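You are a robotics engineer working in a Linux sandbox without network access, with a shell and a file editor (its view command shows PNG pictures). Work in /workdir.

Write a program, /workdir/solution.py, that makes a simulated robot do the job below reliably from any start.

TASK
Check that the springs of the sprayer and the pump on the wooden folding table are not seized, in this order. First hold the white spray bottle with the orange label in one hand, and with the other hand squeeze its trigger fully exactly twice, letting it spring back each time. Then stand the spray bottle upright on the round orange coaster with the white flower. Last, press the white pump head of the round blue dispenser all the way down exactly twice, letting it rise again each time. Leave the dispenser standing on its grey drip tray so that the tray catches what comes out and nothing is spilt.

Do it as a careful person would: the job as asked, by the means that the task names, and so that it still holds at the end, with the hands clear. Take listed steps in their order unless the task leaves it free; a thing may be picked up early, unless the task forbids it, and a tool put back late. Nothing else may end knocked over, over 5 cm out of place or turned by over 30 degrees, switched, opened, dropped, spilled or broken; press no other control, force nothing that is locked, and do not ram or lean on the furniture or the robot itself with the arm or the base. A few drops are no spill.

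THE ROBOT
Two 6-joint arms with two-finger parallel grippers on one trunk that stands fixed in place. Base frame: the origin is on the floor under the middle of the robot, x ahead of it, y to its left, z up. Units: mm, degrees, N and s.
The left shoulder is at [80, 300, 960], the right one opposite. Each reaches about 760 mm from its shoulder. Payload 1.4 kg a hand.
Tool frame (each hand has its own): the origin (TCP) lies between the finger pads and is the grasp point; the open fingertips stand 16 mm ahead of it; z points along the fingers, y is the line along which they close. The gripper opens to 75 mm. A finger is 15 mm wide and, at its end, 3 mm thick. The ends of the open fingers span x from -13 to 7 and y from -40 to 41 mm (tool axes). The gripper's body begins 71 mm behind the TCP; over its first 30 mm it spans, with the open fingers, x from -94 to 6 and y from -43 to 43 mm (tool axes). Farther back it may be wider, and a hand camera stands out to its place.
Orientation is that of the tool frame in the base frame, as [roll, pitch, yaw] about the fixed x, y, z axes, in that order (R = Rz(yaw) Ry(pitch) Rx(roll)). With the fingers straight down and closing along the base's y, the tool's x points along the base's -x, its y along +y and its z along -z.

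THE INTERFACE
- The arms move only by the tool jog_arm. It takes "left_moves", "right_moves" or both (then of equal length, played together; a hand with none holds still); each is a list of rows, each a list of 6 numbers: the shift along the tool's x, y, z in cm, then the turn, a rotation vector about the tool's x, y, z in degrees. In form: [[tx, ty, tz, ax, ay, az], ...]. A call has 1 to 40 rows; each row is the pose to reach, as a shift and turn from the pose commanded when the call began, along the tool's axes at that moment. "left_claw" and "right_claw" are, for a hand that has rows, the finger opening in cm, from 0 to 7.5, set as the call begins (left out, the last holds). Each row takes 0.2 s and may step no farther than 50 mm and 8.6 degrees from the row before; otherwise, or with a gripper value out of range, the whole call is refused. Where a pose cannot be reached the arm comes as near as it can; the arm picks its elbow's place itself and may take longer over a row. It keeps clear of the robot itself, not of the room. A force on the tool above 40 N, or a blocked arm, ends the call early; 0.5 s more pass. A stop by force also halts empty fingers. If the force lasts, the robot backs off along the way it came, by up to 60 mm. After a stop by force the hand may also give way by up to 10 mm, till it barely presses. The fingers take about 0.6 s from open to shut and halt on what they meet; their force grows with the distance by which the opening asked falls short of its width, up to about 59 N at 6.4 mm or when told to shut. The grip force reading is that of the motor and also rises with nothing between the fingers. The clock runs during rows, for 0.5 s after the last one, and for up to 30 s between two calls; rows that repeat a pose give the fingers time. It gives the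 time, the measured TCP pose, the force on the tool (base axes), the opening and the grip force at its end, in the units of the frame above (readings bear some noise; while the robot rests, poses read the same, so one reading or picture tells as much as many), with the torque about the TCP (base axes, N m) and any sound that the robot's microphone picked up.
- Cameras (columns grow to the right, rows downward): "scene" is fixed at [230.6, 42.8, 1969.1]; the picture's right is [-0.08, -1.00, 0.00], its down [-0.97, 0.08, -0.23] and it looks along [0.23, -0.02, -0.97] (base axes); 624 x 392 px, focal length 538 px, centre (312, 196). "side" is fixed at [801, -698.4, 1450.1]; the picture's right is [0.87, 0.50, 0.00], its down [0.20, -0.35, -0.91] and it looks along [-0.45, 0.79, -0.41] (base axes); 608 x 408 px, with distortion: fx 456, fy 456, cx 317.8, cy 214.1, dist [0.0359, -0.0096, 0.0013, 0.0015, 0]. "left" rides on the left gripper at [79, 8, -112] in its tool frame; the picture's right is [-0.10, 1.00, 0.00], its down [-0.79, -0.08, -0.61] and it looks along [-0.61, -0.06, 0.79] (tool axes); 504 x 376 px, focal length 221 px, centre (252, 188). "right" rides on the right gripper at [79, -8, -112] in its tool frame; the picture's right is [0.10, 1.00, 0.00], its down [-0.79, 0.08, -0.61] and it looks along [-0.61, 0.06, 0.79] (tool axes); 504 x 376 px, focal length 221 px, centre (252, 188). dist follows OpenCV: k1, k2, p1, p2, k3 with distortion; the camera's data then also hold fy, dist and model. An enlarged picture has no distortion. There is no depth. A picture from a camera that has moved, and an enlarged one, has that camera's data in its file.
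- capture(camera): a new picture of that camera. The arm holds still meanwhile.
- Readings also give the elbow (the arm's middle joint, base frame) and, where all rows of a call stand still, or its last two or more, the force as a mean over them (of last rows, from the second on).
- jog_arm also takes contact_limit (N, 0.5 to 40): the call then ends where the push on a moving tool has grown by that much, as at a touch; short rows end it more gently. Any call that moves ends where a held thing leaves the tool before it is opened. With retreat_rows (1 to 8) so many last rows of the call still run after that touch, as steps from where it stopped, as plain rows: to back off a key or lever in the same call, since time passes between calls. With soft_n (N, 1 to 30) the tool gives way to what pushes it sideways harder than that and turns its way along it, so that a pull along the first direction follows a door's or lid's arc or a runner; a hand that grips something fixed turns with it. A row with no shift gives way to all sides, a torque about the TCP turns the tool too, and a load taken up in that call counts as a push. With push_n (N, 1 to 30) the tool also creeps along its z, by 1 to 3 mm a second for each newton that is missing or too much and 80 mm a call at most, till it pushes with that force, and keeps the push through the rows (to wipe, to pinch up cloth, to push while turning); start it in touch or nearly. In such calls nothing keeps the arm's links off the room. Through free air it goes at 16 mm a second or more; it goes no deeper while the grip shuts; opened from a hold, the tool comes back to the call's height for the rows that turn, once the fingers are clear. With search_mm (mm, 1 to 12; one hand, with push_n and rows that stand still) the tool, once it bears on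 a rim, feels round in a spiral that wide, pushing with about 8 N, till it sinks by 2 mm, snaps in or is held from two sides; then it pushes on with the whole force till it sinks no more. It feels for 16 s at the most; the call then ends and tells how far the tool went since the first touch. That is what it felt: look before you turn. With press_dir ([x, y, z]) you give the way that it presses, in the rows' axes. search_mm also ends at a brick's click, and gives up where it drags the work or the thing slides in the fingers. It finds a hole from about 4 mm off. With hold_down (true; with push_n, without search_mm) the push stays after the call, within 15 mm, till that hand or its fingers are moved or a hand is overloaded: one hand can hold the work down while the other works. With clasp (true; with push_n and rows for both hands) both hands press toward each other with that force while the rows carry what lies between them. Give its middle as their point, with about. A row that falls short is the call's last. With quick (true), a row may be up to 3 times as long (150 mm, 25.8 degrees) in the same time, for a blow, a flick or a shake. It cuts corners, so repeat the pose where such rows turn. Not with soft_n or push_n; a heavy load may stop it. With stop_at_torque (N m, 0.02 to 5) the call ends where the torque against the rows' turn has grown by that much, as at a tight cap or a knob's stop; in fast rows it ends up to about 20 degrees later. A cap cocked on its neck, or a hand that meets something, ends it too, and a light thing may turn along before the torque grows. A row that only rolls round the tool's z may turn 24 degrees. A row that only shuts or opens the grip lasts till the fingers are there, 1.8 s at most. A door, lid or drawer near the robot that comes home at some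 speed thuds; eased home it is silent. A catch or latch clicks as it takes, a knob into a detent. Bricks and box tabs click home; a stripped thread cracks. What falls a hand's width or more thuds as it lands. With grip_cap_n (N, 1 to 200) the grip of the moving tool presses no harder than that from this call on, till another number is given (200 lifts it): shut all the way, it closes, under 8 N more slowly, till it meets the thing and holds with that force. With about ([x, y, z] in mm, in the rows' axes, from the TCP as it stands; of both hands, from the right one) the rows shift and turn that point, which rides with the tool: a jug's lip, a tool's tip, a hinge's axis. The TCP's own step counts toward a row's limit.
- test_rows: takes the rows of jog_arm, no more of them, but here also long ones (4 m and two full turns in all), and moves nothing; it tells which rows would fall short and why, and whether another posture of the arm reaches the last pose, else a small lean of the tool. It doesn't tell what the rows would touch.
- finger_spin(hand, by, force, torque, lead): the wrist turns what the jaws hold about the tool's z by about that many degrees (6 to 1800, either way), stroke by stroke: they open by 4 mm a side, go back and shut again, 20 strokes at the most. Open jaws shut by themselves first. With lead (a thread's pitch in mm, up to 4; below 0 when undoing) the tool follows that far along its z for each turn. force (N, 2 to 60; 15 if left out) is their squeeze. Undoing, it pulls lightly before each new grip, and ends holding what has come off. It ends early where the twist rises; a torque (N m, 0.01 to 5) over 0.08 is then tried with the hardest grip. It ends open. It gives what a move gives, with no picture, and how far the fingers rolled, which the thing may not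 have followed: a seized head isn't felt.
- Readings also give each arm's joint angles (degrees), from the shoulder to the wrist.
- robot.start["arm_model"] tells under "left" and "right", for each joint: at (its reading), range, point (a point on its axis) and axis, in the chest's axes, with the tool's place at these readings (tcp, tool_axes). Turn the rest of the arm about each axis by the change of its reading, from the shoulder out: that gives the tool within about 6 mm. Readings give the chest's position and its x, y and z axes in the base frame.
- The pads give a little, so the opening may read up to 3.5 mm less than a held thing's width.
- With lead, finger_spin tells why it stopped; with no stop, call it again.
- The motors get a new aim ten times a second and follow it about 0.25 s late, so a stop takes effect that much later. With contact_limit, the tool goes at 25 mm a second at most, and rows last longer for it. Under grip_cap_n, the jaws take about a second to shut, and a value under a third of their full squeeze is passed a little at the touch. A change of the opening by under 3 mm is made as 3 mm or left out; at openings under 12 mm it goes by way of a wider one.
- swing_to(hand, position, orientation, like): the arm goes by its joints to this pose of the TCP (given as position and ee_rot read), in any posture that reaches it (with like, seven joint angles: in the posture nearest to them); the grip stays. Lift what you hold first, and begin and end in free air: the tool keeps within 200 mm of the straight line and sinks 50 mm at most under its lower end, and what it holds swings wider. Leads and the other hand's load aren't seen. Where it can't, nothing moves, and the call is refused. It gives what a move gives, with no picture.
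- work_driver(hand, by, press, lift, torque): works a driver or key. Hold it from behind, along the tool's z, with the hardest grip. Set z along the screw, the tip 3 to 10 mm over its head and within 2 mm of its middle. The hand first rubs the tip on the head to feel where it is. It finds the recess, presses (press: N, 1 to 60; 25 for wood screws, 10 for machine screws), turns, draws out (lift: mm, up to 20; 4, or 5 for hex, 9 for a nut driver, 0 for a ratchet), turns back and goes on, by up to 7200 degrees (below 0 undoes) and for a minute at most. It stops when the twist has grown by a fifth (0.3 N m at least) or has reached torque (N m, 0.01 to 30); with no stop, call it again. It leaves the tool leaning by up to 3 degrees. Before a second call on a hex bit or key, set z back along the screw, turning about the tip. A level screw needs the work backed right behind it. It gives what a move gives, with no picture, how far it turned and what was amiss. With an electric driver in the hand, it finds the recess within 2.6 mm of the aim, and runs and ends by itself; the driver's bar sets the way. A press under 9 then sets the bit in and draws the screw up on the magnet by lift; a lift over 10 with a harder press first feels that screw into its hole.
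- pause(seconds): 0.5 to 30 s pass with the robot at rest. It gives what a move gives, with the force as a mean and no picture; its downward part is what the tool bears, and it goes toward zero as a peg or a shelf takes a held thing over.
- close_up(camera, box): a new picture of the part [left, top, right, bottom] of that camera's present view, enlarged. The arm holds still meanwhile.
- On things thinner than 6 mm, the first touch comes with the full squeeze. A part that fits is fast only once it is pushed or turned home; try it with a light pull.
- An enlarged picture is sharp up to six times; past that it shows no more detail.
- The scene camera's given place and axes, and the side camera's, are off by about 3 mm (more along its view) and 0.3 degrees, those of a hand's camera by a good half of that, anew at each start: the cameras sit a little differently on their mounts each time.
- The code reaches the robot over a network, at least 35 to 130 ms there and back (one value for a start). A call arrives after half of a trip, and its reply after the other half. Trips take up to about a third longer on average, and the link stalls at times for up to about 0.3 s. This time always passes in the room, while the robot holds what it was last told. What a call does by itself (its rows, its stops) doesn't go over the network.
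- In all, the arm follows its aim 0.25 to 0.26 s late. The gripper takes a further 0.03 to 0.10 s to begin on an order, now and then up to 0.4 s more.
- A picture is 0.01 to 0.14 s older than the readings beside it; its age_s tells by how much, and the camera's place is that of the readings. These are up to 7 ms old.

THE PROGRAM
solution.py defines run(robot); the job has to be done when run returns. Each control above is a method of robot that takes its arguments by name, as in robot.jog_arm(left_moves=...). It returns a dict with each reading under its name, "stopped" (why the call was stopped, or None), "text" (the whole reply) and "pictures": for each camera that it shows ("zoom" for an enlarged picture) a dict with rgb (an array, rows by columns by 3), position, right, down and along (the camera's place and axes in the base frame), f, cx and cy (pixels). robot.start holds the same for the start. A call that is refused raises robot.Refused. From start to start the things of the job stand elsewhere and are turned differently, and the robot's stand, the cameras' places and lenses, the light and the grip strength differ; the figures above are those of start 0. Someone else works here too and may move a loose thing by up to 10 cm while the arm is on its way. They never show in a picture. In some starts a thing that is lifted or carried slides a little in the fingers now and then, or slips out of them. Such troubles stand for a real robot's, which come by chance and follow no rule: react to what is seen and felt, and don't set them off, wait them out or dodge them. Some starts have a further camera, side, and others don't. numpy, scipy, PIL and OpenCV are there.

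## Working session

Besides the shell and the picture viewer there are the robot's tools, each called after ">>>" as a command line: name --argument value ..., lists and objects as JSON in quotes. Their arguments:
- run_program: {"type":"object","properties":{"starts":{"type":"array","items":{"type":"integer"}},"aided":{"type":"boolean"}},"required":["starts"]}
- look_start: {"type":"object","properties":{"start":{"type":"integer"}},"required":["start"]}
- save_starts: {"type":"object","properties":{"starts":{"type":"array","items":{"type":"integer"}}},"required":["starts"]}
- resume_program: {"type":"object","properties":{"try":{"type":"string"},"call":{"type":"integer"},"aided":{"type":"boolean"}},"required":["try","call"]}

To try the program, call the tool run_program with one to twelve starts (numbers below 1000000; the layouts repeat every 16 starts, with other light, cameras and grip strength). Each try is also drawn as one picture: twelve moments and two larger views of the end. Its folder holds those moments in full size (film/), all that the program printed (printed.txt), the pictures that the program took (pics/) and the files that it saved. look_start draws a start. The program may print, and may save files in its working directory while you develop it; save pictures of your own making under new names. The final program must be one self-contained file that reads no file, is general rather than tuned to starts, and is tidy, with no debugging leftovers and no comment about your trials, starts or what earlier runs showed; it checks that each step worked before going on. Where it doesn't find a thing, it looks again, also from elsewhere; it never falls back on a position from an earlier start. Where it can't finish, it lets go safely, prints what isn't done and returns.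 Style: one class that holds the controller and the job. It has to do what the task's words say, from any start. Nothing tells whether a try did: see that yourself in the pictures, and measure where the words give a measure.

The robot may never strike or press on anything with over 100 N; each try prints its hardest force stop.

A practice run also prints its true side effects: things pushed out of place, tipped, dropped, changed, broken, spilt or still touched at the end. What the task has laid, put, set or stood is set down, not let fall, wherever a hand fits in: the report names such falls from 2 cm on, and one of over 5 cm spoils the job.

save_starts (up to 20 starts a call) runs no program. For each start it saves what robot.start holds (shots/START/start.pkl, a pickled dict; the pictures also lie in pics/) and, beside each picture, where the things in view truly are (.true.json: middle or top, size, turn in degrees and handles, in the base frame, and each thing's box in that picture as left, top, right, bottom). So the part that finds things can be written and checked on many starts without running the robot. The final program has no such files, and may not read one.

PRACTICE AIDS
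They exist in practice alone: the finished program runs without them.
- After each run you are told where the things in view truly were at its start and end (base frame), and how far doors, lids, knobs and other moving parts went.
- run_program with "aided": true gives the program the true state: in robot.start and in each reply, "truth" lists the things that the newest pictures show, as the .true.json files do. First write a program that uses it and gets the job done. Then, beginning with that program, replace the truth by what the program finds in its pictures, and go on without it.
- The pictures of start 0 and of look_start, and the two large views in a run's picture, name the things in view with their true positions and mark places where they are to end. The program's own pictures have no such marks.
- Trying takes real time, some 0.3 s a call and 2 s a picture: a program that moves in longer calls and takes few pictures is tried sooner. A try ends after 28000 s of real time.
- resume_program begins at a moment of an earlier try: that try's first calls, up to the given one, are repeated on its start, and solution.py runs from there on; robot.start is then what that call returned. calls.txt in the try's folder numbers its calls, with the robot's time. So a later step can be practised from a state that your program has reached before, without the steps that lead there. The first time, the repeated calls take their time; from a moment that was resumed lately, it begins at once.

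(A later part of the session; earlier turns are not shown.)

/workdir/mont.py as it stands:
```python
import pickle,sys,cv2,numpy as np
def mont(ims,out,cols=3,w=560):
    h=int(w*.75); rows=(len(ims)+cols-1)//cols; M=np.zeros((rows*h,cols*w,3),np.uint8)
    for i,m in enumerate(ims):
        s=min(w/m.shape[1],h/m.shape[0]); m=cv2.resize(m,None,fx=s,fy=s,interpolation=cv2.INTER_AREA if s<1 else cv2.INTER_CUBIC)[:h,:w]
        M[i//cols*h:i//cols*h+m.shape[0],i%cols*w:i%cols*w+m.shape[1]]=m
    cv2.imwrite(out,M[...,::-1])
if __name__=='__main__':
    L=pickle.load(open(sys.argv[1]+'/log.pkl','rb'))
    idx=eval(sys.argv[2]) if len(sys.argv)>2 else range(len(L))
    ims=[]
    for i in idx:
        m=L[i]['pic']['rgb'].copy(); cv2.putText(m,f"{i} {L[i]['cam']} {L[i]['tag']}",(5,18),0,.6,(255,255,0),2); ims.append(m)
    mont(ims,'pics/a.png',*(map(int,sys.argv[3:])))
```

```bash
    maps = cv2.GaussianBlur(picture["maps"], (0, 0), 1.0)
    tinted = cv2.dilate(maps[..., :3], np.ones((7, 7)))
    colours, marks = zip(*shape["marks"])
    found = []
    for rotation in turns:
        pixels = project(picture, placed((places[:, None], rotation), marks))[0]
        fitting = lookup(tinted, pixels)[:, np.arange(len(marks)), colours] > 0.5
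        likely = places[(fitting & in_view(picture, pixels, 0)).all(1)]
        cells = (likely[:, :2] // 150) @ (1, 100)
        for cell in np.unique(cells):
            some = likely[cells == cell]
            rim = outline(shape, (some.mean(0), rotation), picture, 5)
            scores = likeness(picture, maps, rim, some, rotation, 4)
            found.append((scores.max(), (some[scores.argmax()], rotation)))
    return [pose for score, pose in sorted(found, key=lambda f: -f[0]) if score > 0.12]


def edges(picture, rim, pose, span):
    """Seeks an edge across the outline at each of its points."""
    points, ways, colours = rim
    each = np.arange(len(points))
    pixels, depth = project(picture, placed(pose, points))
    normals = project(picture, placed(pose, points + ways))[0] - pixels
    size = np.maximum(1, 0.6 * np.linalg.norm(normals, axis=1))
    normals = unit(normals)
    steps = np.arange(-span - 3, span + 3.1, 0.5)
    lines = (pixels[:, None] + (size[:, None] * steps)[..., None] * normals[:, None]).astype("f4")
    rgb, tints = (cv2.remap(np.ascontiguousarray(image, "f4"), lines, None, cv2.INTER_LINEAR,
                            borderMode=cv2.BORDER_REPLICATE)
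                  for image in (picture["rgb"], picture["maps"][..., :4]))

    def fall(values, *offsets):
        end = values.shape[1] - 6
        return sum(values[:, 6 - k:end - k] - values[:, 6 + k:end + k] for k in offsets) / len(offsets)

    contrast = np.linalg.norm(fall(rgb, 1, 2), axis=2) / (rgb.mean((1, 2))[:, None] + 30)
    fitting = fall(tints[each, :, colours], 3, 5).clip(0, 1) + np.choose(colours, (0.4, 0.05, 0.05, 0.8))[:, None]
    steps = steps[6:-6]
    best = (np.sqrt(contrast) * fitting * np.exp(-0.5 * (steps / span) ** 2)).argmax(1)
    peak = np.maximum(contrast - 0.7 * contrast[each, best][:, None], 0) * (abs(steps - steps[best][:, None]) <= 1.5)
    seen = in_view(picture, pixels) & (depth > 20) & (rgb[:, :6].max((1, 2)) > 55)
    trust = seen * ramp(contrast[each, best], 0.03, 0.12) * np.minimum(fitting[each, best], 1)
    return pixels, normals, size, peak @ steps / (peak.sum(1) + 1e-9) * size, trust, seen


def freedom(turns, shifts):
    """Ways in which a pose may be off: columns of a turn and a shift, each one sigma."""
    ways = np.diag(np.r_[turns, shifts].astype(float))
    return ways[:, ways.any(0)]


def fit(picture, shape, guess, ways, wide=False):
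    """Fits a model: gives its pose, the share of its outline that is met, and the ways gone."""
    def pose(x):
        twist = x @ ways.T
        return guess[0] + twist[..., 3:], turn(twist[..., :3]) @ guess[1]

    count = ways.shape[1]
    x, scatter, chance = np.zeros(count), 1.5 * np.eye(count), np.random.default_rng(0)
    for _ in range(10 if wide else 0):
        rim = outline(shape, pose(x), picture, 5)
        tried = chance.multivariate_normal(x, scatter, 1000)
        places, turns = pose(tried)
        pixels, depth = project(picture, placed((places[:100, None], turns[:100]), rim[0][::8]))
        blur = np.clip(np.median(pixels.std(0)) / 4, 1, 6)
        reach = np.clip(blur * np.median(depth) / picture["f"], 1.5, 7)
        scores = likeness(picture, cv2.GaussianBlur(picture["maps"], (0, 0), blur), rim, places, turns, reach)
        best = tried[np.argsort((tried ** 2).sum(1) / 2 - 60 * scores / max(scores.max(), 0.02))[:50]]
        x, scatter = best.mean(0), np.cov(best.T) + 0.15 * scatter
    for span in (6, 4, 3, 2, 2):
        rim = outline(shape, pose(x), picture)
        pixels, normals, size, off, trust, seen = edges(picture, rim, pose(x), span)
        slopes = np.stack([((project(picture, placed(pose(x + 0.01 * way), rim[0]))[0] - pixels) * normals).sum(1)
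                           for way in np.eye(count)], 1) / 0.01
        step = np.zeros(count)
        for _ in range(5):
            rest = (off - slopes @ step) / size
            weights = trust / (1 + (3 * rest / span) ** 2) / size ** 2
            step = np.linalg.solve(slopes.T @ (weights[:, None] * slopes) + np.eye(count),
                                   slopes.T @ (weights * off) - x)
        x = x + step
    met = (trust > 0.2) & (abs(rest) < 1)
    return pose(x), met.sum() / max(seen.sum(), 0.4 * len(seen)), x
E
cat > b_job.py <<'E'


# ---------------------------------------------------------------- the robot and the job

# Boxes (low corner, high corner) that hold an open hand, in its tool frame.
HAND = np.array([((-20, -46, -5), (7, 46, 16)), ((-52, -60, -40), (7, 60, -5)),
                 ((-94, -72, -100), (7, 72, -40)), ((-94, -46, -270), (7, 46, -100)),
                 ((0, -32, -145), (104, 32, -95))], float)
FRICTION = np.array([0.22, 0.24, 0.48, 0.48, 0.28, 0.3])  # how far each joint trails its command
EASY_JOINTS = np.array([0.0, 40.0, 90.0, -20.0, 90.0, 0.0])
HOME = {"left": (np.array([340.0, 340.0, 1120.0]), pointing(0, 20)),
        "right": (np.array([340.0, -340.0, 1120.0]), pointing(0, 20))}
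THINGS = {"bottle": bottle, "coaster": coaster, "dispenser": dispenser}
OPEN = 7.5
CARRY = 18.0  # height at which the bottle travels


class Job:
    """The controller of both arms and the steps of the job."""

    def __init__(self, robot):
        self.robot = robot
        self.state = robot.start
        self.cameras = {name: developed(picture) for name, picture in robot.start["pictures"].items()}
        self.arms = {hand: self.arm_model(hand) for hand in HOME}
        self.joints = {hand: self.read_joints(hand) for hand in HOME}
        self.command = dict(self.joints)
        self.trail = {hand: np.zeros(6) for hand in HOME}
        self.error = {hand: np.zeros(9) for hand in HOME}  # of the six joints, then of the place
        self.things = {}
        self.load = None  # the bottle's pose in the right hand
        self.squeezes = 0
        self.presses = 0

    # ------------------------------------------------------------ kinematics

    def arm_model(self, hand):
        given = self.state["arm_model"][hand]
        chest = np.array(self.state["chest position"], float), np.array(self.state["chest axes"], float).T
        real = np.linalg.norm(given["axis"], axis=1) > 0.5
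        tool = np.array(given["tcp"], float), Rotation.from_matrix(np.transpose(given["tool_axes"])).as_matrix()
        return dict(real=real, at=np.array(given["at"])[real], range=np.array(given["range"])[real],
                    points=placed(chest, given["point"])[real], tool=chain(chest, tool),
                    axes=unit(np.array(given["axis"])[real] @ chest[1].T))

    def forward(self, hand, joints):
        """The tool's pose, and its turn and shift for a degree of each joint."""
        arm = self.arms[hand]
        link, points, axes = (np.zeros(3), np.eye(3)), [], []
        for point, axis, rotation in zip(arm["points"], arm["axes"],
                                         turn(arm["axes"] * (joints - arm["at"])[:, None])):
            points.append(placed(link, point))
            axes.append(link[1] @ axis)
            link = chain(link, (point - rotation @ point, rotation))
        tool = chain(link, arm["tool"])
        return tool, np.c_[axes, np.radians(np.cross(axes, tool[0] - points))].T

    def inverse(self, hand, pose, joints, margin=1.0):
        """Joint angles for a pose, and by how much they miss it."""
        low, high = self.arms[hand]["range"].T
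        weights = np.array([3.5, 3.5, 3.5, 1, 1, 1])
        for _ in range(30):
            tool, slopes = self.forward(hand, joints)
            miss = weights * np.r_[turn_of(pose[1] @ tool[1].T), pose[0] - tool[0]]
            if np.linalg.norm(miss) < 0.05:
                break
            slopes = weights[:, None] * slopes
            step = np.linalg.solve(slopes.T @ slopes + 0.01 * np.eye(6), slopes.T @ miss)
            joints = np.clip(joints + step / max(1, abs(step).max() / 20), low + margin, high - margin)
        return joints, np.linalg.norm(miss)

    def reading(self, hand):
        return (np.array(self.state[hand + "_position"], float),
                Rotation.from_euler("xyz", self.state[hand + "_ee_rot"], degrees=True).as_matrix())

    def read_joints(self, hand):
        joints = np.array(self.state[hand + "_joint angles"])[self.arms[hand]["real"]]
        return self.inverse(hand, self.reading(hand), joints, -5)[0]

    def pose(self, hand):
        """Where the hand truly is, by its readings and the errors that its camera has shown."""
        error = self.error[hand]
        return shifted(self.forward(hand, self.joints[hand] + error[:6])[0], error[6:])

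    def width(self, hand):
        return self.state[hand + "_gripper_width"]

    # ------------------------------------------------------------ motion

    def jog(self, hand, command, speed=30.0, rest=0, claw=None, **options):
        """Takes the command of one arm straight to these joint angles; tells whether it was stopped."""
        start, end = self.forward(hand, self.command[hand])[0], self.forward(hand, command)[0]
        shift, rotation = chain(invert(start), end)
        distance, angle = gap(start, end)
        count = int(np.clip(np.ceil(max(distance, 5.5 * angle) / speed), 1, 40 - rest))
        row = np.r_[shift / 10, turn_of(rotation)]
        options[hand + "_moves"] = [(row * min(1, i / count)).tolist() for i in range(1, count + rest + 1)]
        if claw is not None:
            options[hand + "_claw"] = claw
        self.state = self.robot.jog_arm(**options)
        self.joints = {side: self.read_joints(side) for side in HOME}
        stopped = self.state["stopped"]
        self.command[hand] = self.joints[hand] + self.trail[hand] if stopped else command
        return stopped

    def move(self, hand, pose, within=None, **options):
        """Moves the hand to a true pose, and corrects it till it is within so many mm of it."""
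        error = self.error[hand]
        for _ in range(4 if within else 1):
            goal, miss = self.inverse(hand, shifted(pose, -error[6:]), self.joints[hand] + error[:6])
            if miss > 15:
                raise RuntimeError(f"the {hand} hand cannot reach where it has to go")
            step = goal - error[:6] - self.joints[hand]
            trail = np.clip(self.trail[hand] + 2.5 * step, -FRICTION, FRICTION)
            command = self.command[hand] + step + trail - self.trail[hand]
            self.trail[hand] = trail
            stopped = self.jog(hand, command, **options)
            if stopped or not within or gap(self.pose(hand), pose)[0] < within:
                break
        return stopped

    def fingers(self, hand, opening, **options):
        self.jog(hand, self.command[hand], rest=5, claw=opening, **options)
        return self.width(hand)

    # ------------------------------------------------------------ planning

    def hindrances(self, with_bottle):
        """Points on the things that an arm has to keep clear of."""
        wall = lathe(*[(z, 62) for z in range(30, 140, 25)], (165, 25), (205, 20))
        spout = [(x, 0, 205) for x in range(0, 120, 10)]
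        tray = [(x, y, 30) for x in range(-65, 116, 20) for y in (-60, -30, 0, 30, 60)]
        points = [placed(self.things["dispenser"], np.vstack([wall, spout, tray]))]
        if with_bottle:
            points += [placed(self.things["bottle"], part) for _, part in bottle()["parts"]]
        return np.vstack(points)

    def passable(self, hand, poses, with_bottle=False, room=25.0, margin=6.0):
        """Whether the hand can go straight from each of these poses to the next."""
        points, joints = self.hindrances(with_bottle), EASY_JOINTS
        steps = [poses[0]]
        for a, b in zip(poses, poses[1:]):
            distance, angle = gap(a, b)
            count = int(max(distance, 4 * angle) / 40) + 1
            steps += [between(a, b, (i + 1) / count) for i in range(count)]
        for pose in steps:
            local = placed(invert(pose), points)[:, None]
            if np.linalg.norm(local - local.clip(HAND[:, 0], HAND[:, 1]), axis=-1).min() < room:
                return False
            joints, miss = self.inverse(hand, pose, joints, margin)
            if miss > 1:
                return False
        return True

    def travel(self, hand, pose, with_bottle=True):
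        """Takes an empty hand to a pose by a way that is clear."""
        start = self.pose(hand)
        high = [shifted(end, max(0, TABLE + 330 - end[0][2]) * UP) for end in (start, pose)]
        for stops in ([], [HOME[hand]], high[:1], high[1:], high, [high[0], HOME[hand], high[1]]):
            if self.passable(hand, [start, *stops, pose], with_bottle, 15, 1):
                break
        else:
            raise RuntimeError(f"there is no clear way for the {hand} hand")
        for stop in (*stops, pose):
            if self.move(hand, stop, speed=40):
                raise RuntimeError(f"the {hand} hand met something on its way")

    @staticmethod
    def lane(pose, heading, tilt, *stations):
        """Hand poses at (distance back along the heading, height) from a thing's foot."""
        return [(pose[0] - back * level(heading) + height * UP, pointing(heading, tilt))
                for back, height in stations]

    def body_lane(self, pose, margin=6.0):
        """The way of the right hand to the bottle's body, from one of its narrow sides."""
        for tilt, height in ((30, 62), (25, 66), (20, 74)):
            for side in (0, 180):
                heading = heading_of(pose[1][:, 0]) + side
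                poses = self.lane(pose, heading, tilt, (165, height + 65), (95, height + 8), (10, height))
                if abs(wrap(heading)) < 100 and self.passable("right", poses, margin=margin):
                    return poses
        return None

    def trigger_lane(self, pose, heading):
        """The way of the left hand to where it can pinch the trigger against the collar."""
        across = min((pose[1][:, 1], -pose[1][:, 1]), key=lambda way: -way @ level(heading))
        axes = np.c_[-pose[1][:, 2], np.cross(pose[1][:, 2], across), across]
        pinch = placed(pose, (-14, 0, 200))
        return [(pinch - back * across + rise * UP, axes) for back, rise in ((130, 15), (55, 0), (8, 0))]

    def places(self):
        """Places on the table between the bottle and the coaster, nearest first."""
        start = np.r_[self.things["bottle"][0][:2], TABLE]
        way = self.things["coaster"][0] - start
        return [start + far * unit(way) for far in np.arange(0, max(1, np.linalg.norm(way) - 105), 35)]

    # ------------------------------------------------------------ seeing

    def picture(self, camera, points=None):
        """A new picture; with points, enlarged to show them."""
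        if points is None:
            picture = developed(self.robot.capture(camera=camera)["pictures"][camera])
        else:
            pixels = project(self.cameras[camera], points)[0]
            size = np.array(self.cameras[camera]["rgb"].shape[1::-1])
            half = size * np.clip(((np.ptp(pixels, axis=0) / 2 + 25) / size).max(), 0.15, 0.5)
            middle = np.clip((pixels.min(0) + pixels.max(0)) / 2, half, size - half)
            box = np.rint(np.r_[middle - half, middle + half]).astype(int).tolist()
            picture = developed(self.robot.close_up(camera=camera, box=box)["pictures"]["zoom"])
        return picture

    def corrected(self, hand, picture):
        """A hand camera's picture with the place where that camera truly is."""
        change = chain(self.pose(hand), invert(self.reading(hand)))
        axes = {key: change[1] @ picture[key] for key in ("right", "down", "along")}
        return dict(picture, position=placed(change, picture["position"]), **axes)

    def measure(self, name, guess, camera="scene"):
        """A thing's pose from a close look of a fixed camera, or None if it isn't near the guess."""
        shape = THINGS[name]()
        picture = self.picture(camera, placed(guess, np.vstack([part for _, part in shape["parts"]])))
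        pose, met, _ = fit(picture, shape, guess, freedom((0, 0, 0 if name == "coaster" else 8), (8, 8, 0)), True)
        return pose if met > 0.55 else None

    def find(self, name):
        """Looks for a thing where it was last, then all over the table."""
        pose = self.measure(name, self.things[name]) if name in self.things else None
        if pose is None:
            grid = np.stack(np.meshgrid(np.arange(340, 900, 7.0), np.arange(-650, 500, 7.0), TABLE), -1)
            turns = [turn(a * UP) for a in range(0, 360, 360 if name == "coaster" else 15)]
            for guess in search(self.picture("scene"), THINGS[name](), grid.reshape(-1, 3), turns)[:2]:
                pose = self.measure(name, guess)
                if pose is not None:
                    break
        if pose is None:
            raise RuntimeError(f"the {name} is not to be seen")
        self.things[name] = pose
        return pose

    def sight(self, hand, shape, pose, wide=False):
        """Learns where the hand truly is from how its camera sees a thing at a known pose."""
        picture, before = self.picture(hand), self.error[hand]
        for scale in (1.0, 0.3) if wide else (0.3,):
            sigma = scale * np.r_[np.full(6, 2.0), np.full(3, 7.0)]
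            tool, slopes = self.forward(hand, self.joints[hand] + self.error[hand][:6])
            slopes[3:] += np.radians(np.cross(slopes[:3].T, pose[0] - tool[0])).T
            ways = -np.c_[slopes, np.eye(6)[:, 3:]] * sigma
            _, met, gone = fit(self.corrected(hand, picture), shape, pose, ways, wide)
            self.error[hand] = self.error[hand] + sigma * gone
        if met < 0.5:
            self.error[hand] = before
            raise RuntimeError(f"the {hand} hand does not see what it is going to")

    # ------------------------------------------------------------ the bottle

    def reach_for(self, hand, shape, pose, lane):
        """Goes along a lane, looking at the thing before each step."""
        self.sight(hand, shape, pose, wide=True)
        for station in lane[1:-1]:
            self.move(hand, station, 3)
            self.sight(hand, shape, pose)
            self.move(hand, station, 1.5)
        if self.move(hand, lane[-1], 2, speed=15):
            raise RuntimeError(f"the {hand} hand met something")

    def held(self):
        return chain(self.pose("right"), self.load)

    def carry(self, pose, within=3, **options):
        return self.move("right", chain(pose, invert(self.load)), within, **options)

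    def grasp(self, lane, low, high):
        pose = self.things["bottle"]
        self.travel("right", lane[0])
        self.reach_for("right", bottle(), pose, lane)
        if not low < self.fingers("right", 0, grip_cap_n=35) < high:
            raise RuntimeError("the right hand missed the bottle")
        self.load = chain(invert(self.pose("right")), pose)
        self.carry(shifted(pose, CARRY * UP), speed=15)

    def set_down(self, pose, opening=OPEN):
        self.carry(shifted(pose, -6 * UP), None, speed=8)
        self.fingers("right", opening)
        self.things["bottle"], self.load = pose, None
        tool = self.pose("right")
        back = -level(heading_of(tool[1][:, 2]))
        self.move("right", shifted(tool, 80 * back + 12 * UP), speed=20)
        self.move("right", shifted(tool, 130 * back + 50 * UP))

    def turn_bottle(self):
        """Takes the bottle by its neck and stands it so that its body can be gripped."""
        pose = self.things["bottle"]
        heading = min((wrap(heading_of(pose[1][:, 1]) + side) for side in (0, 180)), key=lambda a: abs(a - 20))
        stations = (130, 205), (55, 196), (5, 194)
        for place in self.places():
            for angle in sorted(range(-90, 91, 10), key=abs):
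                goal = place, turn(angle * UP) @ pose[1]
                lane = self.lane(pose, heading, 10, *stations)
                if self.body_lane(goal, 18) and self.passable(
                        "right", lane + self.lane(goal, heading + angle, 10, *stations)[::-1]):
                    self.fingers("right", 5.0)
                    self.grasp(lane, 20, 38)
                    self.carry(shifted(goal, CARRY * UP), speed=20)
                    self.set_down(goal, 5.0)
                    return
        raise RuntimeError("the bottle cannot be reached")

    def take_bottle(self):
        if self.body_lane(self.find("bottle")) is None:
            self.turn_bottle()
            self.find("bottle")
        self.fingers("right", OPEN)
        self.grasp(self.body_lane(self.things["bottle"]), 48, 64)

    def upright(self, place, heading):
        """The held bottle's pose, upright at a place, when the hand has this heading."""
        angle = heading - heading_of(self.pose("right")[1][:, 2]) + heading_of(self.held()[1][:, 0])
        return place, turn(angle * UP)

    def present_bottle(self):
        """Holds the bottle where the left hand can get at its trigger; gives that hand's heading."""
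        for place in self.places():
            for heading in (55, 45, 65, 35, 75, 25):
                pose = self.upright(place + CARRY * UP, heading)
                if (self.passable("right", [chain(pose, invert(self.load))], margin=10)
                        and self.passable("left", self.trigger_lane(pose, heading - 90), room=35, margin=10)):
                    self.carry(pose, speed=20)
                    return heading - 90
        raise RuntimeError("there is no place where both hands reach the bottle")

    def work_trigger(self):
        heading = self.present_bottle()
        pose = self.things["bottle"] = self.held()
        lane = self.trigger_lane(pose, heading)
        self.travel("left", lane[0])
        self.reach_for("left", bottle(), pose, lane)
        while self.squeezes < 2:
            self.picture("left")
            self.fingers("left", 0, grip_cap_n=38)
            self.picture("left")
            self.fingers("left", OPEN)
            self.squeezes += 1
        self.picture("left")
        self.move("left", lane[1], speed=20)
        self.move("left", lane[0])
        self.travel("left", HOME["left"])

    def stand_bottle(self):
        spot = self.things["coaster"][0] + 5 * UP
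        radial = heading_of(spot - self.arms["right"]["points"][0])
        goal = self.upright(spot, radial)
        self.carry(shifted(goal, CARRY * UP), speed=25)
        self.picture("right")
        self.picture("scene")
        self.set_down(goal)
        self.travel("right", HOME["right"])

    # ------------------------------------------------------------ the pump

    def work_pump(self):
        pose = self.find("dispenser")
        heading = heading_of(pose[0] - self.arms["left"]["points"][0])
        lane = self.lane(pose, heading, 15, (130, 245), (60, 235), (14, 228))
        self.fingers("left", 0)
        self.error["left"][6:] = 0
        self.travel("left", lane[0])
        self.reach_for("left", dispenser(), pose, lane)
        while self.presses < 2:
            self.sight("left", dispenser(), pose)
            self.move("left", lane[-1], 2)
            top = self.command["left"]
            for _ in range(7):
                self.jog("left", self.inverse("left", shifted(self.forward("left", self.command["left"])[0], -8 * UP),
                                              self.command["left"])[0])
                self.picture("left")
            self.jog("left", top)
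            self.presses += 1
        self.move("left", lane[0])
        self.travel("left", HOME["left"])

    # ------------------------------------------------------------ the whole job

    def run(self):
        for hand in HOME:
            self.move(hand, shifted(self.pose(hand), (-10, 0, 110)), speed=40)
            self.move(hand, HOME[hand], speed=45)
        for name in THINGS:
            self.find(name)
        self.take_bottle()
        self.work_trigger()
        self.stand_bottle()
        self.work_pump()


def run(robot):
    Job(robot).run()
E
cat > z_dev.py <<'E'


import pickle, traceback, sys, time
LOG = []; TXT = open('dev.txt', 'w'); _fit = fit
def say(*a): print(*a, file=TXT, flush=True)
def r1(v): return np.round(np.asarray(v, float), 1).tolist()
def fit(picture, shape, guess, ways, wide=False):
    out = _fit(picture, shape, guess, ways, wide)
    if LOG:
        rim = outline(shape, out[0], picture)
        LOG[-1]['fits'].append(dict(px=project(picture, placed(out[0], rim[0]))[0], col=rim[2], met=out[1], guess=guess, pose=out[0], ways=ways, wide=wide, kind=len(shape['parts']),
                                    cam={k: v for k, v in picture.items() if k not in ('rgb', 'maps')}))
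    say('      fit#%d %s met %.2f' % (len(LOG) - 1, sys._getframe(1).f_code.co_name, out[1]), 'd', r1(out[0][0] - guess[0]), r1(turn_of(out[0][1] @ guess[1].T)), '|x| %.1f' % np.linalg.norm(out[2]))
    return out
def who():
    f = sys._getframe(2); n = []
    while f and len(n) < 4:
        if f.f_code.co_name not in ('jog', 'picture', 'run', 'move', '<genexpr>', '<listcomp>', 'g'): n.append(f.f_code.co_name)
        if f.f_code.co_name == 'run': break
        f = f.f_back
    return '<'.join(n[:3])
class Dev(Job):
    T = {}; calls = 0
    def tell(self, reply):
        self.calls += 1
        for t in reply.get('truth', []):
            n = t['name']; v = r1(t['centre']) + [t.get('yaw'), t.get('tilt'), t.get('now')]
            if any(k in n for k in ('spray', 'coaster', 'detergent', 'odds')) and self.T.get(n) != v:
                if 'trigger' in n or 'pump' in n:
                    if self.T.get(n, [0])[-1] != v[-1]: say('        TRUE', n, v[-1])
                else: say('        TRUE', n, v[:5])
                self.T[n] = v
    def jog(self, hand, command, *a, **k):
        want = self.forward(hand, command)[0]
        out = super().jog(hand, command, *a, **k); s = self.state; p = self.pose(hand)
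        say('%3d %5.1f %s %s' % (self.calls + 1, s['time'], hand[0].upper(), who()), r1(p[0]), 'h%.0f t%.1f' % (heading_of(p[1][:, 2]), -np.degrees(np.arcsin(p[1][2, 2]))),
            'lag', r1(want[0] - self.reading(hand)[0]), 'F', s[hand + '_force'], 'w', s[hand + '_gripper_width'], s[hand + '_finger_force'], out or '', s.get('sound') or '')
        self.tell(s); return out
    def picture(self, camera, *a, **k):
        p = super().picture(camera, *a, **k)
        LOG.append(dict(cam=camera, tag=who(), pic={k: v for k, v in p.items() if k != 'maps'}, fits=[], T=dict(self.T), things=dict(self.things), load=self.load,
                        poses={h: self.pose(h) for h in HOME}, read={h: self.reading(h) for h in HOME}, joints=dict(self.joints), error=dict(self.error)))
        return p
class Wrap:
    def __init__(s, r): s.r = r; s.start = r.start; s.Refused = r.Refused; s.job = None
    def __getattr__(s, n):
        def g(**k):
            o = getattr(s.r, n)(**k)
            if n != 'jog_arm': s.job.tell(o)
            return o
        return g
def run(robot):
    w = Wrap(robot); w.job = j = Dev(w); j.tell(robot.start); j.calls = 0; t0 = time.process_time()
    try: j.run()
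    except Exception: say(traceback.format_exc()); print(traceback.format_exc()[-300:])
    say('cpu', time.process_time() - t0)
    pickle.dump(LOG, open('log.pkl', 'wb'))
E
cd .. && cat > mk.sh <<'E'
#!/bin/sh
cd /workdir
if [ "$1" = final ]; then cat src/a_vision.py src/b_job.py > solution.py; else cat src/a_vision.py src/b_job.py src/z_dev.py > solution.py; fi
cat src/a_vision.py src/b_job.py > core.py
python -c "import core"
E
chmod +x mk.sh && ./mk.sh && cat > show.py <<'E'
import pickle,sys,cv2,numpy as np,glob
from mont import mont
def img(e,i,fit=True):
    m=cv2.resize(e['pic']['rgb'],None,fx=2,fy=2,interpolation=cv2.INTER_CUBIC)
    if e['fits'] and fit:
        f=e['fits'][-1]
        for u,c in zip((f['px'].clip(-999,9999)+.5)*2-.5,f['col']): cv2.circle(m,tuple(int(a*16) for a in u),24,[(255,0,255),(0,255,0),(255,255,0),(0,0,255)][c],-1,cv2.LINE_AA,4)
    if e['cam'] in('left','right'): m=m[::-1,::-1].copy()
    cv2.putText(m,f"{i} {e['cam']} {e['tag'][:28]} "+('%.2f'%e['fits'][-1]['met'] if e['fits'] else ''),(5,34),0,1.2,(255,255,0),3); return m
if __name__=='__main__':
    L=pickle.load(open(sorted(glob.glob('runs/'+sys.argv[1]))[-1]+'/log.pkl','rb'))
    idx=eval(sys.argv[2]) if len(sys.argv)>2 else range(len(L))
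    mont([img(L[i],i) for i in idx],'pics/a.png',*(map(int,sys.argv[3:])))
E
cat > plan.py <<'E'
from core import *; import pickle,time
from t1 import truth
class R: pass
def job(s):
    r=R(); r.start=pickle.load(open(f'shots/{s}/start.pkl','rb')); j=Job(r); T=truth(s)
    P=lambda n,y=None:(np.r_[T[n]['centre'][:2],880.],turn((T[n]['yaw'] if y is None else y)*UP))
    j.things=dict(bottle=P('stain spray'),dispenser=P('detergent dispenser',-90))
    try: j.things['coaster']=P('orange felt coaster with transfer')
    except KeyError: j.things['coaster']=(np.array([450,-320,880.]),np.eye(3))
    return j
if __name__=='__main__':
  for s in range(16):
    j=job(s); t=time.time(); l=j.body_lane(j.things['bottle'])
    print(s,[j.things[n][0][:2].tolist() for n in THINGS],round(heading_of(j.things['bottle'][1][:,0])),l and (round(heading_of(l[0][1][:,2])),round(np.degrees(np.arcsin(l[0][1][2,2])))),round(time.time()-t,2))
E
python plan.py
```

```text
0 [[613.0, -52.0], [433.0, -88.0], [570.0, 212.0]] 73 (73, -30) 0.01
1 [[634.0, -95.0], [491.0, -368.0], [620.0, 167.0]] 94 None 0.02
2 [[637.0, -140.0], [627.0, -390.0], [670.0, 124.0]] 51 (51, -30) 0.0
3 [[570.0, -65.0], [565.0, -371.0], [620.0, 140.0]] -135 (45, -30) 0.01
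4 [[535.0, -32.0], [525.0, -232.0], [620.0, 228.0]] -141 (39, -30) 0.01
5 [[537.0, 22.0], [457.0, -80.0], [559.0, 200.0]] 6 (6, -30) 0.01
6 [[610.0, -32.0], [554.0, -250.0], [563.0, 150.0]] 7 None 0.01
7 [[508.0, -79.0], [444.0, -324.0], [537.0, 200.0]] 3 (3, -30) 0.01
8 [[638.0, 5.0], [585.0, -251.0], [720.0, 240.0]] 135 None 0.02
9 [[532.0, -30.0], [449.0, -251.0], [570.0, 232.0]] -23 (-23, -30) 0.01
10 [[601.0, -11.0], [503.0, -258.0], [579.0, 200.0]] 103 None 0.0
11 [[514.0, -21.0], [596.0, -272.0], [620.0, 240.0]] 170 (-10, -30) 0.01
12 [[588.0, -157.0], [495.0, -294.0], [588.0, 150.0]] 76 None 0.02
13 [[654.0, -33.0], [520.0, -262.0], [670.0, 172.0]] 23 (23, -30) 0.0
14 [[489.0, -67.0], [473.0, -247.0], [576.0, 150.0]] -47 None 0.02
15 [[597.0, -86.0], [559.0, -247.0], [590.0, 150.0]] -133 (47, -30) 0.0
```

>>> run_program --starts '[4]' --aided true

```text
start 4: the program ran to its end; ended at 98 s after 111 calls; force stops 0; side effects: spray is still touched; picture: runs/007_start4/film.png
truly, at the start (base frame, mm): stain spray middle [535.0, -32.0, 1015.0], turned -141.0 degrees; stain spray trigger middle [563.0, -9.0, 1105.0], turned to -0.0 degrees (shut 0.0, open 20.0); orange felt coaster with transfer middle [525.0, -232.0, 882.0], turned -29.0 degrees; detergent pump middle [620.0, 205.0, 1076.0], slid to -0.0 (shut 0.0, open 18.0); odds and ends tray middle [620.0, 203.0, 895.0], turned 90.0 degrees; detergent dispenser middle [620.0, 228.0, 980.0], turned 0.0 degrees; stain kit drawer middle [647.0, 360.0, 750.0], slid to 0.0 (shut 0.0, open 336.0); kitchen scale tare button middle [714.0, -257.0, 899.0], slid to -0.0 (shut 0.0, open 2.0); stain brush middle [720.0, 368.0, 897.0], turned -80.0 degrees; blue washcloth middle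 [543.0, -602.0, 883.0], its own corners [[436.0, -505.0, 883.0], [444.0, -703.0, 883.0], [643.0, -695.0, 884.0], [635.0, -498.0, 884.0]], 100% lying open; sock drawer middle [647.0, -80.0, 750.0], slid to -0.0 (shut 0.0, open 336.0); spare pacs drawer middle [647.0, -520.0, 750.0], slid to 0.0 (shut 0.0, open 336.0); sponge middle [720.0, 498.0, 896.0]; kitchen scale middle [800.0, -202.0, 889.0], turned -90.0 degrees; brass door key middle [835.0, 345.0, 881.0], turned -70.0 degrees
truly, at the end (base frame, mm): stain spray middle [318.0, -338.0, 1150.0], turned -178.0 degrees; stain spray trigger middle [362.0, -337.0, 1237.0], turned to -0.0 degrees (shut 0.0, open 20.0); orange felt coaster with transfer middle [518.0, -234.0, 882.0], turned -30.0 degrees; detergent pump middle [620.0, 205.0, 1076.0], slid to -0.0 (shut 0.0, open 18.0); detergent dispenser middle [620.0, 228.0, 980.0], turned 0.0 degrees; odds and ends tray middle [620.0, 203.0, 895.0], turned 90.0 degrees; blue washcloth middle [543.0, -602.0, 883.0], its own corners [[436.0, -505.0, 883.0], [444.0, -703.0, 883.0], [643.0, -695.0, 884.0], [635.0, -498.0, 884.0]], 100% lying open; stain brush middle [720.0, 368.0, 897.0], turned -80.0 degrees
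truly, parts that move: stain spray trigger turns from 0 (shut) to 20 (open) degrees: -0 at the start, -0 to 20 on the way, -0 at the end; detergent pump slides from 0 (shut) to 18 (open) mm: -0 at the start, -0 to 2.6 on the way, -0 at the end; stain kit drawer slides from 0 (shut) to 336 (open) mm: 0 at the start, 0 to 0 on the way, 0 at the end; kitchen scale tare button slides from 0 (shut) to 2 (open) mm: -0 at the start, -0 to -0 on the way, -0 at the end; sock drawer slides from 0 (shut) to 336 (open) mm: -0 at the start, -0 to -0 on the way, -0 at the end; spare pacs drawer slides from 0 (shut) to 336 (open) mm: 0 at the start, 0 to 0 on the way, 0 at the end
```

```bash
cd /workdir && cut -c1-190 runs/007_start4/dev.txt; python show.py 007_start4 'range(6,26)' 5 380
```

```text
        TRUE stain spray [535.0, -32.0, 1015.0, -141.0, 0]
        TRUE orange felt coaster with transfer [525.0, -232.0, 882.0, -29.0, 0]
        TRUE odds and ends tray [620.0, 203.0, 895.0, 90.0, 0]
        TRUE detergent dispenser [620.0, 228.0, 980.0, 0.0, 0]
  1   1.2 L  [389.2, 300.4, 999.6] h56 t89.3 lag [0.4, 1.0, 3.7] F [0.9, 0.0, -2.0] w 74.9 0.1  
  2   3.6 L  [339.9, 341.2, 1120.6] h0 t19.6 lag [-0.2, 0.2, -0.5] F [0.9, -1.6, 2.9] w 74.9 0.1  
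  3   4.7 R  [387.4, -299.6, 996.2] h-126 t89.5 lag [-0.6, 0.7, 3.0] F [-0.6, 1.1, -1.6] w 74.9 0.0  
  4   7.2 R  [339.0, -339.6, 1118.1] h-0 t19.6 lag [0.6, -0.4, 0.1] F [1.7, -1.4, 4.5] w 74.9 0.1  
      fit#1 measure met 0.84 d [-2.7, 3.2, 0.0] [0.0, 0.0, -5.6] |x| 0.9
      fit#3 measure met 0.56 d [-2.9, 2.1, 0.0] [0.0, 0.0, 0.0] |x| 0.4
      fit#5 measure met 0.80 d [-1.2, 0.6, 0.0] [0.0, 0.0, -0.2] |x| 0.2
      fit#6 measure met 0.83 d [-0.1, -0.0, 0.0] [0.0, 0.0, 0.0] |x| 0.0
 12  11.1 R fingers<take_bottle [338.9, -340.0, 1118.1] h-0 t19.6 lag [0.7, 0.0, 0.1] F [1.9, -0.4, 1.3] w 74.9 0.2  
 13  13.1 R travel<grasp<take_bottle [400.2, -137.1, 1001.7] h39 t30.7 lag [4.9, 4.4, 2.4] F [-4.5, -1.4, -0.6] w 74.9 0.1  
      fit#7 sight met 0.82 d [3.6, -0.3, 0.4] [0.8, 1.6, -1.5] |x| 1.3
      fit#7 sight met 0.81 d [-0.1, 0.1, 0.1] [-0.0, 0.0, -0.0] |x| 0.2
 15  15.1 R reach_for<grasp<take_bottle [466.3, -88.5, 955.4] h40 t29.1 lag [2.7, 3.1, 1.8] F [-5.9, -3.1, -0.6] w 74.9 0.0  
 16  15.9 R reach_for<grasp<take_bottle [459.2, -90.5, 945.2] h40 t30.6 lag [-1.6, 0.0, 2.4] F [3.9, 1.0, 0.6] w 74.9 0.0  
 17  16.6 R reach_for<grasp<take_bottle [459.7, -91.3, 948.0] h39 t30.3 lag [-0.8, -0.7, 4.9] F [1.3, 0.7, -1.2] w 74.9 0.1  
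      fit#8 sight met 0.77 d [-0.8, -0.5, 3.1] [0.0, -0.2, 0.1] |x| 0.8
 19  17.5 R reach_for<grasp<take_bottle [460.1, -91.2, 951.2] h39 t29.7 lag [-2.5, -2.3, 1.5] F [3.1, 2.1, 0.5] w 74.9 0.1  
 20  19.2 R reach_for<grasp<take_bottle [525.8, -37.6, 950.3] h39 t29.0 lag [0.1, 2.1, -3.3] F [-5.6, -3.7, -1.2] w 74.9 0.0  
 21  20.0 R reach_for<grasp<take_bottle [526.3, -37.3, 944.8] h39 t29.9 lag [-0.8, 2.2, -6.1] F [-6.7, -4.0, 0.0] w 74.9 0.1  
 22  20.7 R reach_for<grasp<take_bottle [527.1, -36.8, 944.7] h39 t29.3 lag [-3.9, 1.0, -12.7] F [-1.2, -1.5, 3.1] w 74.9 0.1  
 23  21.5 R reach_for<grasp<take_bottle [522.8, -37.5, 939.4] h39 t30.7 lag [-3.5, 0.1, -12.6] F [-0.1, -0.7, 0.6] w 74.9 0.0  
 24  24.0 R fingers<grasp<take_bottle [523.1, -37.9, 938.4] h39 t30.7 lag [-3.8, 0.5, -11.6] F [-1.4, -0.1, 2.5] w 56.7 31.3  
 25  25.0 R carry<grasp<take_bottle [520.9, -39.0, 941.2] h39 t32.6 lag [2.3, 3.6, 14.4] F [0.5, 0.2, -4.6] w 56.7 31.4  
        TRUE stain spray [535.0, -32.0, 1016.0, -141.0, 2]
 26  25.9 R carry<grasp<take_bottle [520.6, -39.2, 942.5] h39 t33.0 lag [5.9, 5.5, 30.4] F [0.7, -0.4, -6.8] w 56.7 32.1  
        TRUE stain spray [535.0, -32.0, 1016.0, -141.0, 3]
 27  26.8 R carry<grasp<take_bottle [518.6, -39.9, 943.3] h39 t33.0 lag [8.6, 6.9, 41.6] F [6.9, 2.1, -3.9] w 56.7 32.0  
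        TRUE stain spray [533.0, -33.0, 1016.0, -141.0, 3]
 28  27.7 R carry<grasp<take_bottle [517.9, -41.2, 943.8] h39 t33.2 lag [14.6, 9.7, 58.5] F [4.8, 2.4, -7.6] w 56.7 31.5  
        TRUE stain spray [532.0, -33.0, 1017.0, -141.0, 3]
 29  29.3 R carry<present_bottle<work_trigger [513.2, -50.1, 944.9] h54 t34.0 lag [25.4, 14.6, 61.7] F [-7.4, -1.8, -9.4] w 56.7 32.0  
        TRUE stain spray [525.0, -38.0, 1018.0, -127.0, 4]
 30  30.2 R carry<present_bottle<work_trigger [523.9, -40.2, 954.8] h55 t31.2 lag [25.1, 16.6, 68.2] F [-6.2, -2.8, -8.6] w 56.7 31.6  
        TRUE stain spray [534.0, -32.0, 1028.0, -126.0, 1]
 31  32.5 L travel<work_trigger [433.3, 59.6, 1105.1] h-35 t0.6 lag [-0.2, -3.5, 2.6] F [-2.7, 2.6, 1.4] w 74.9 0.1  
      fit#9 sight met 0.81 d [-6.6, -19.5, 31.7] [-3.9, -1.8, -1.0] |x| 1.9
      fit#9 sight met 0.80 d [0.1, -1.7, -0.6] [-0.0, 0.0, -0.1] |x| 0.5
 33  34.6 L reach_for<work_trigger [496.3, 10.5, 1105.0] h-35 t-1.3 lag [0.3, -2.3, 1.5] F [-5.3, 4.7, -0.6] w 74.9 0.0  
 34  35.4 L reach_for<work_trigger [495.7, 13.3, 1096.0] h-35 t0.4 lag [0.3, 2.3, -10.1] F [-0.9, 1.2, 0.1] w 74.9 0.0  
      fit#10 sight met 0.80 d [0.6, 2.7, -3.1] [0.0, 0.3, 0.5] |x| 0.8
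 36  36.4 L reach_for<work_trigger [495.0, 14.1, 1094.9] h-35 t-0.2 lag [1.2, 1.3, -5.0] F [-1.1, 0.5, -0.9] w 74.9 0.0  
        TRUE stain spray [534.0, -31.0, 1028.0, -126.0, 1]
 37  37.2 L reach_for<work_trigger [495.1, 12.4, 1095.6] h-35 t0.3 lag [1.9, 0.4, -0.4] F [-5.3, 2.5, -2.1] w 74.9 0.0  
        TRUE stain spray [534.0, -32.0, 1028.0, -126.0, 1]
 38  38.5 L reach_for<work_trigger [530.7, -13.1, 1098.6] h-35 t0.2 lag [3.7, -2.4, -2.9] F [-6.7, 4.1, -1.5] w 74.9 0.0  
 39  39.3 L reach_for<work_trigger [535.0, -13.5, 1097.1] h-35 t-0.4 lag [4.5, -0.6, 0.1] F [-5.3, 3.1, -0.3] w 74.9 0.2  
        TRUE stain spray [535.0, -33.0, 1028.0, -126.0, 1]
 41  41.9 L fingers<work_trigger [533.1, -16.5, 1098.3] h-36 t-0.6 lag [6.6, 2.3, -1.1] F [-5.3, 1.9, 0.1] w 52.5 34.5  
        TRUE stain spray [536.0, -32.0, 1029.0, -126.0, 1]
        TRUE stain spray trigger 20.0
 43  43.9 L fingers<work_trigger [536.7, -11.2, 1098.3] h-35 t-0.7 lag [2.9, -2.9, -1.1] F [-3.7, 2.6, -0.5] w 74.6 0.1  
        TRUE stain spray [535.0, -33.0, 1029.0, -126.0, 1]
        TRUE stain spray trigger -0.0
 45  46.7 L fingers<work_trigger [534.7, -14.6, 1098.7] h-36 t-0.7 lag [5.0, 0.5, -1.6] F [-3.8, 2.4, 0.6] w 52.8 34.9  
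        TRUE stain spray [537.0, -31.0, 1029.0, -126.0, 3]
        TRUE stain spray trigger 20.0
 47  48.7 L fingers<work_trigger [536.5, -12.4, 1098.5] h-35 t-0.7 lag [3.1, -1.7, -1.4] F [-2.4, 1.9, 0.4] w 74.9 0.0  
        TRUE stain spray [536.0, -33.0, 1029.0, -126.0, 1]
        TRUE stain spray trigger -0.0
 49  49.9 L work_trigger [496.2, 11.0, 1087.9] h-35 t1.0 lag [-1.5, 0.9, 3.7] F [4.9, -2.8, 0.6] w 74.9 0.0  
 50  51.1 L work_trigger [436.1, 57.4, 1114.2] h-35 t-0.2 lag [-3.2, 1.2, -4.2] F [3.4, -2.5, 1.9] w 74.9 0.0  
 51  53.2 L travel<work_trigger [338.0, 339.9, 1121.0] h-0 t19.7 lag [-0.4, -0.8, 1.4] F [1.4, -2.7, -2.8] w 74.9 0.0  
 52  56.1 R carry<stand_bottle [512.6, -224.6, 955.7] h11 t32.0 lag [26.6, 3.8, 69.2] F [2.6, 1.0, -9.4] w 56.4 30.7  
        TRUE stain spray [526.0, -222.0, 1026.0, -169.0, 2]
 53  56.8 R carry<stand_bottle [511.9, -228.0, 959.2] h9 t31.3 lag [27.0, 4.9, 72.0] F [1.6, 0.3, -9.7] w 56.4 30.8  
        TRUE stain spray [524.0, -226.0, 1030.0, -170.0, 1]
 54  57.6 R carry<stand_bottle [512.6, -228.7, 959.8] h8 t31.1 lag [28.1, 4.4, 74.7] F [4.8, 0.7, -7.5] w 56.4 30.9  
        TRUE stain spray [525.0, -228.0, 1030.0, -171.0, 1]
 57  59.1 R carry<set_down<stand_bottle [515.8, -228.0, 948.8] h9 t29.2 lag [28.1, 3.2, 58.5] F [-0.4, 1.4, -4.3] w 56.4 31.4  
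        TRUE stain spray [526.0, -226.0, 1020.0, -170.0, 1]
 58  61.0 R fingers<set_down<stand_bottle [536.5, -224.5, 981.9] h9 t20.7 lag [7.2, -0.2, 25.6] F [0.3, 0.2, -3.5] w 74.9 0.0  
        TRUE stain spray [528.0, -225.0, 1020.0, -170.0, 0]
 59  62.6 R set_down<stand_bottle [453.1, -237.6, 987.6] h9 t23.1 lag [8.6, 0.1, 29.8] F [6.7, 0.5, -2.4] w 74.9 0.0  
        TRUE stain spray [449.0, -236.0, 1020.0, -168.0, 1]
        TRUE orange felt coaster with transfer [518.0, -234.0, 882.0, -30.0, 0]
 60  63.7 R set_down<stand_bottle [396.0, -248.6, 1003.9] h9 t26.4 lag [18.3, 2.5, 56.8] F [4.1, -0.6, -7.4] w 74.9 0.1  
        TRUE stain spray [380.0, -249.0, 1034.0, -169.0, 12]
 61  65.3 R travel<stand_bottle [338.7, -341.7, 1123.6] h-1 t19.1 lag [5.6, 0.6, 58.5] F [2.0, 2.9, -12.4] w 74.9 0.1  
        TRUE stain spray [318.0, -339.0, 1151.0, -178.0, 5]
        TRUE stain spray [318.0, -339.0, 1150.0, -178.0, 5]
      fit#18 measure met 0.82 d [-0.0, 0.0, 0.0] [0.0, 0.0, 0.0] |x| 0.0
 63  69.8 L fingers<work_pump [336.6, 339.8, 1122.4] h-0 t19.8 lag [1.0, -0.7, 0.1] F [0.1, -0.9, -1.8] w 0.0 41.8  
        TRUE stain spray [318.0, -338.0, 1150.0, -178.0, 5]
 64  71.3 L travel<work_pump [490.5, 245.7, 1123.0] h-7 t14.7 lag [1.8, -2.8, 2.7] F [-4.7, 0.8, -3.1] w 0.0 42.1  
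      fit#19 sight met 0.90 d [1.4, 4.1, 1.1] [1.1, -0.1, -0.9] |x| 0.8
      fit#19 sight met 0.91 d [-0.4, 0.2, -0.0] [0.1, 0.0, -0.1] |x| 0.2
 66  72.9 L reach_for<work_pump [559.6, 240.3, 1116.6] h-7 t14.6 lag [1.9, -1.2, 0.7] F [-7.0, -0.8, -3.2] w 0.0 41.6  
      fit#20 sight met 0.88 d [0.2, 2.7, -3.1] [0.2, 0.2, 0.0] |x| 0.7
 68  73.7 L reach_for<work_pump [558.6, 239.8, 1114.5] h-7 t15.2 lag [1.4, -1.1, -2.4] F [-2.4, 0.8, 0.9] w 0.0 42.0  
 69  75.1 L reach_for<work_pump [605.9, 233.2, 1110.7] h-7 t14.4 lag [1.6, -0.2, -1.9] F [-6.1, 0.9, -2.7] w 0.0 42.4  
 70  75.8 L reach_for<work_pump [604.0, 233.1, 1107.7] h-7 t15.2 lag [0.9, 2.2, -5.9] F [-0.6, 1.0, -1.8] w 0.0 41.9  
      fit#21 sight met 0.80 d [-2.0, -0.5, -2.0] [0.1, 0.2, -0.2] |x| 0.5
 72  76.8 L work_pump [604.0, 235.4, 1105.5] h-7 t15.5 lag [1.3, 0.1, -6.9] F [3.5, -1.3, 3.1] w 0.0 41.4  
 73  77.5 L work_pump [604.5, 232.8, 1106.3] h-7 t15.2 lag [2.4, -0.7, -2.2] F [-1.3, 1.2, 0.5] w 0.0 42.2  
 74  78.3 L work_pump [605.5, 235.8, 1108.2] h-6 t14.9 lag [2.6, 0.3, 2.0] F [-7.7, 0.8, -3.6] w 0.0 41.7  
 75  79.0 L work_pump [606.8, 234.9, 1108.3] h-7 t14.1 lag [1.4, 1.2, -6.2] F [2.3, 0.0, 2.3] w 0.0 42.4  
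 77  79.8 L work_pump [605.8, 233.4, 1100.5] h-7 t14.3 lag [2.1, 2.7, -6.4] F [-2.5, 0.9, 1.4] w 0.0 41.9  
 79  80.6 L work_pump [606.4, 234.8, 1094.9] h-6 t13.8 lag [1.4, 1.3, -8.8] F [3.4, 0.0, 3.4] w 0.0 42.5  
        TRUE detergent pump 0.1
 81  81.5 L work_pump [607.8, 234.0, 1093.4] h-7 t12.5 lag [0.1, 2.1, -15.4] F [5.4, -0.2, 3.4] w 0.0 42.2  
        TRUE detergent pump 1.0
 83  82.3 L work_pump [609.1, 234.1, 1092.4] h-7 t11.3 lag [-1.1, 2.0, -22.5] F [0.9, 0.0, 3.5] w 0.0 42.3  
        TRUE detergent pump 1.2
 85  83.1 L work_pump [610.1, 234.6, 1091.1] h-6 t10.2 lag [-2.1, 1.5, -29.2] F [0.3, 0.1, 4.8] w 0.0 42.1  
        TRUE detergent pump 1.7
 87  83.9 L work_pump [611.9, 234.7, 1090.0] h-7 t9.0 lag [-3.8, 1.4, -36.2] F [0.3, -0.5, 4.6] w 0.0 42.5  
        TRUE detergent pump 2.2
 89  84.9 L work_pump [607.1, 235.3, 1110.1] h-6 t14.5 lag [1.1, 0.8, -0.0] F [-6.2, -0.1, -4.7] w 0.0 42.1  
        TRUE detergent pump -0.0
      fit#29 sight met 0.79 d [0.2, 0.8, -0.0] [0.0, -0.0, 0.0] |x| 0.2
 91  85.8 L work_pump [604.7, 233.9, 1103.7] h-7 t15.6 lag [-3.0, 1.2, -2.5] F [4.4, -0.5, 2.7] w 0.0 42.0  
 92  86.5 L work_pump [604.8, 234.4, 1103.7] h-7 t15.6 lag [-1.3, 1.6, 7.2] F [2.4, -0.5, 1.1] w 0.0 41.8  
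 93  87.3 L work_pump [606.1, 234.2, 1106.3] h-7 t14.9 lag [-1.7, 1.3, 12.7] F [-3.3, -0.5, -5.0] w 0.0 42.1  
 94  88.0 L work_pump [604.9, 234.1, 1109.7] h-7 t15.0 lag [-2.8, 1.4, 9.8] F [1.4, 0.0, -0.9] w 0.0 42.3  
 95  88.8 L work_pump [605.4, 234.6, 1107.9] h-7 t14.7 lag [-3.3, 0.9, 3.6] F [7.5, -0.6, 3.0] w 0.0 42.2  
 97  89.6 L work_pump [604.3, 234.0, 1098.8] h-7 t14.8 lag [-2.5, 1.5, 4.7] F [2.2, 0.5, 2.6] w 0.0 42.1  
 99  90.4 L work_pump [605.2, 233.5, 1095.6] h-7 t13.9 lag [-3.4, 2.0, -0.1] F [5.2, 1.2, 2.6] w 0.0 42.0  
        TRUE detergent pump 0.1
101  91.2 L work_pump [606.9, 234.4, 1094.4] h-7 t12.7 lag [-5.0, 1.1, -7.0] F [4.2, -1.4, 3.0] w 0.0 42.1  
        TRUE detergent pump 0.8
103  92.0 L work_pump [606.2, 234.4, 1093.3] h-7 t11.6 lag [-4.3, 1.1, -14.0] F [7.5, -1.1, 3.3] w 0.0 41.9  
        TRUE detergent pump 1.4
        TRUE detergent pump 1.3
105  92.8 L work_pump [607.4, 233.7, 1091.8] h-7 t10.4 lag [-5.4, 1.8, -20.5] F [3.9, -0.6, 3.2] w 0.0 41.8  
        TRUE detergent pump 1.9
107  93.6 L work_pump [608.2, 233.6, 1090.5] h-7 t9.2 lag [-6.1, 1.9, -27.3] F [5.2, 0.8, 4.1] w 0.0 42.1  
        TRUE detergent pump 2.6
109  94.6 L work_pump [601.8, 234.6, 1113.3] h-7 t14.6 lag [0.4, 0.8, 6.3] F [-3.8, 0.1, -3.6] w 0.0 41.7  
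        TRUE detergent pump -0.0
110  96.0 L work_pump [490.0, 247.0, 1127.6] h-7 t14.9 lag [-1.2, 1.7, -4.5] F [-0.2, -1.5, 1.3] w 0.0 42.4  
111  97.5 L travel<work_pump [342.0, 339.0, 1121.0] h-0 t19.8 lag [-2.9, 1.6, -5.5] F [2.1, -2.3, 1.5] w 0.0 42.2  
cpu 5.297367148
```

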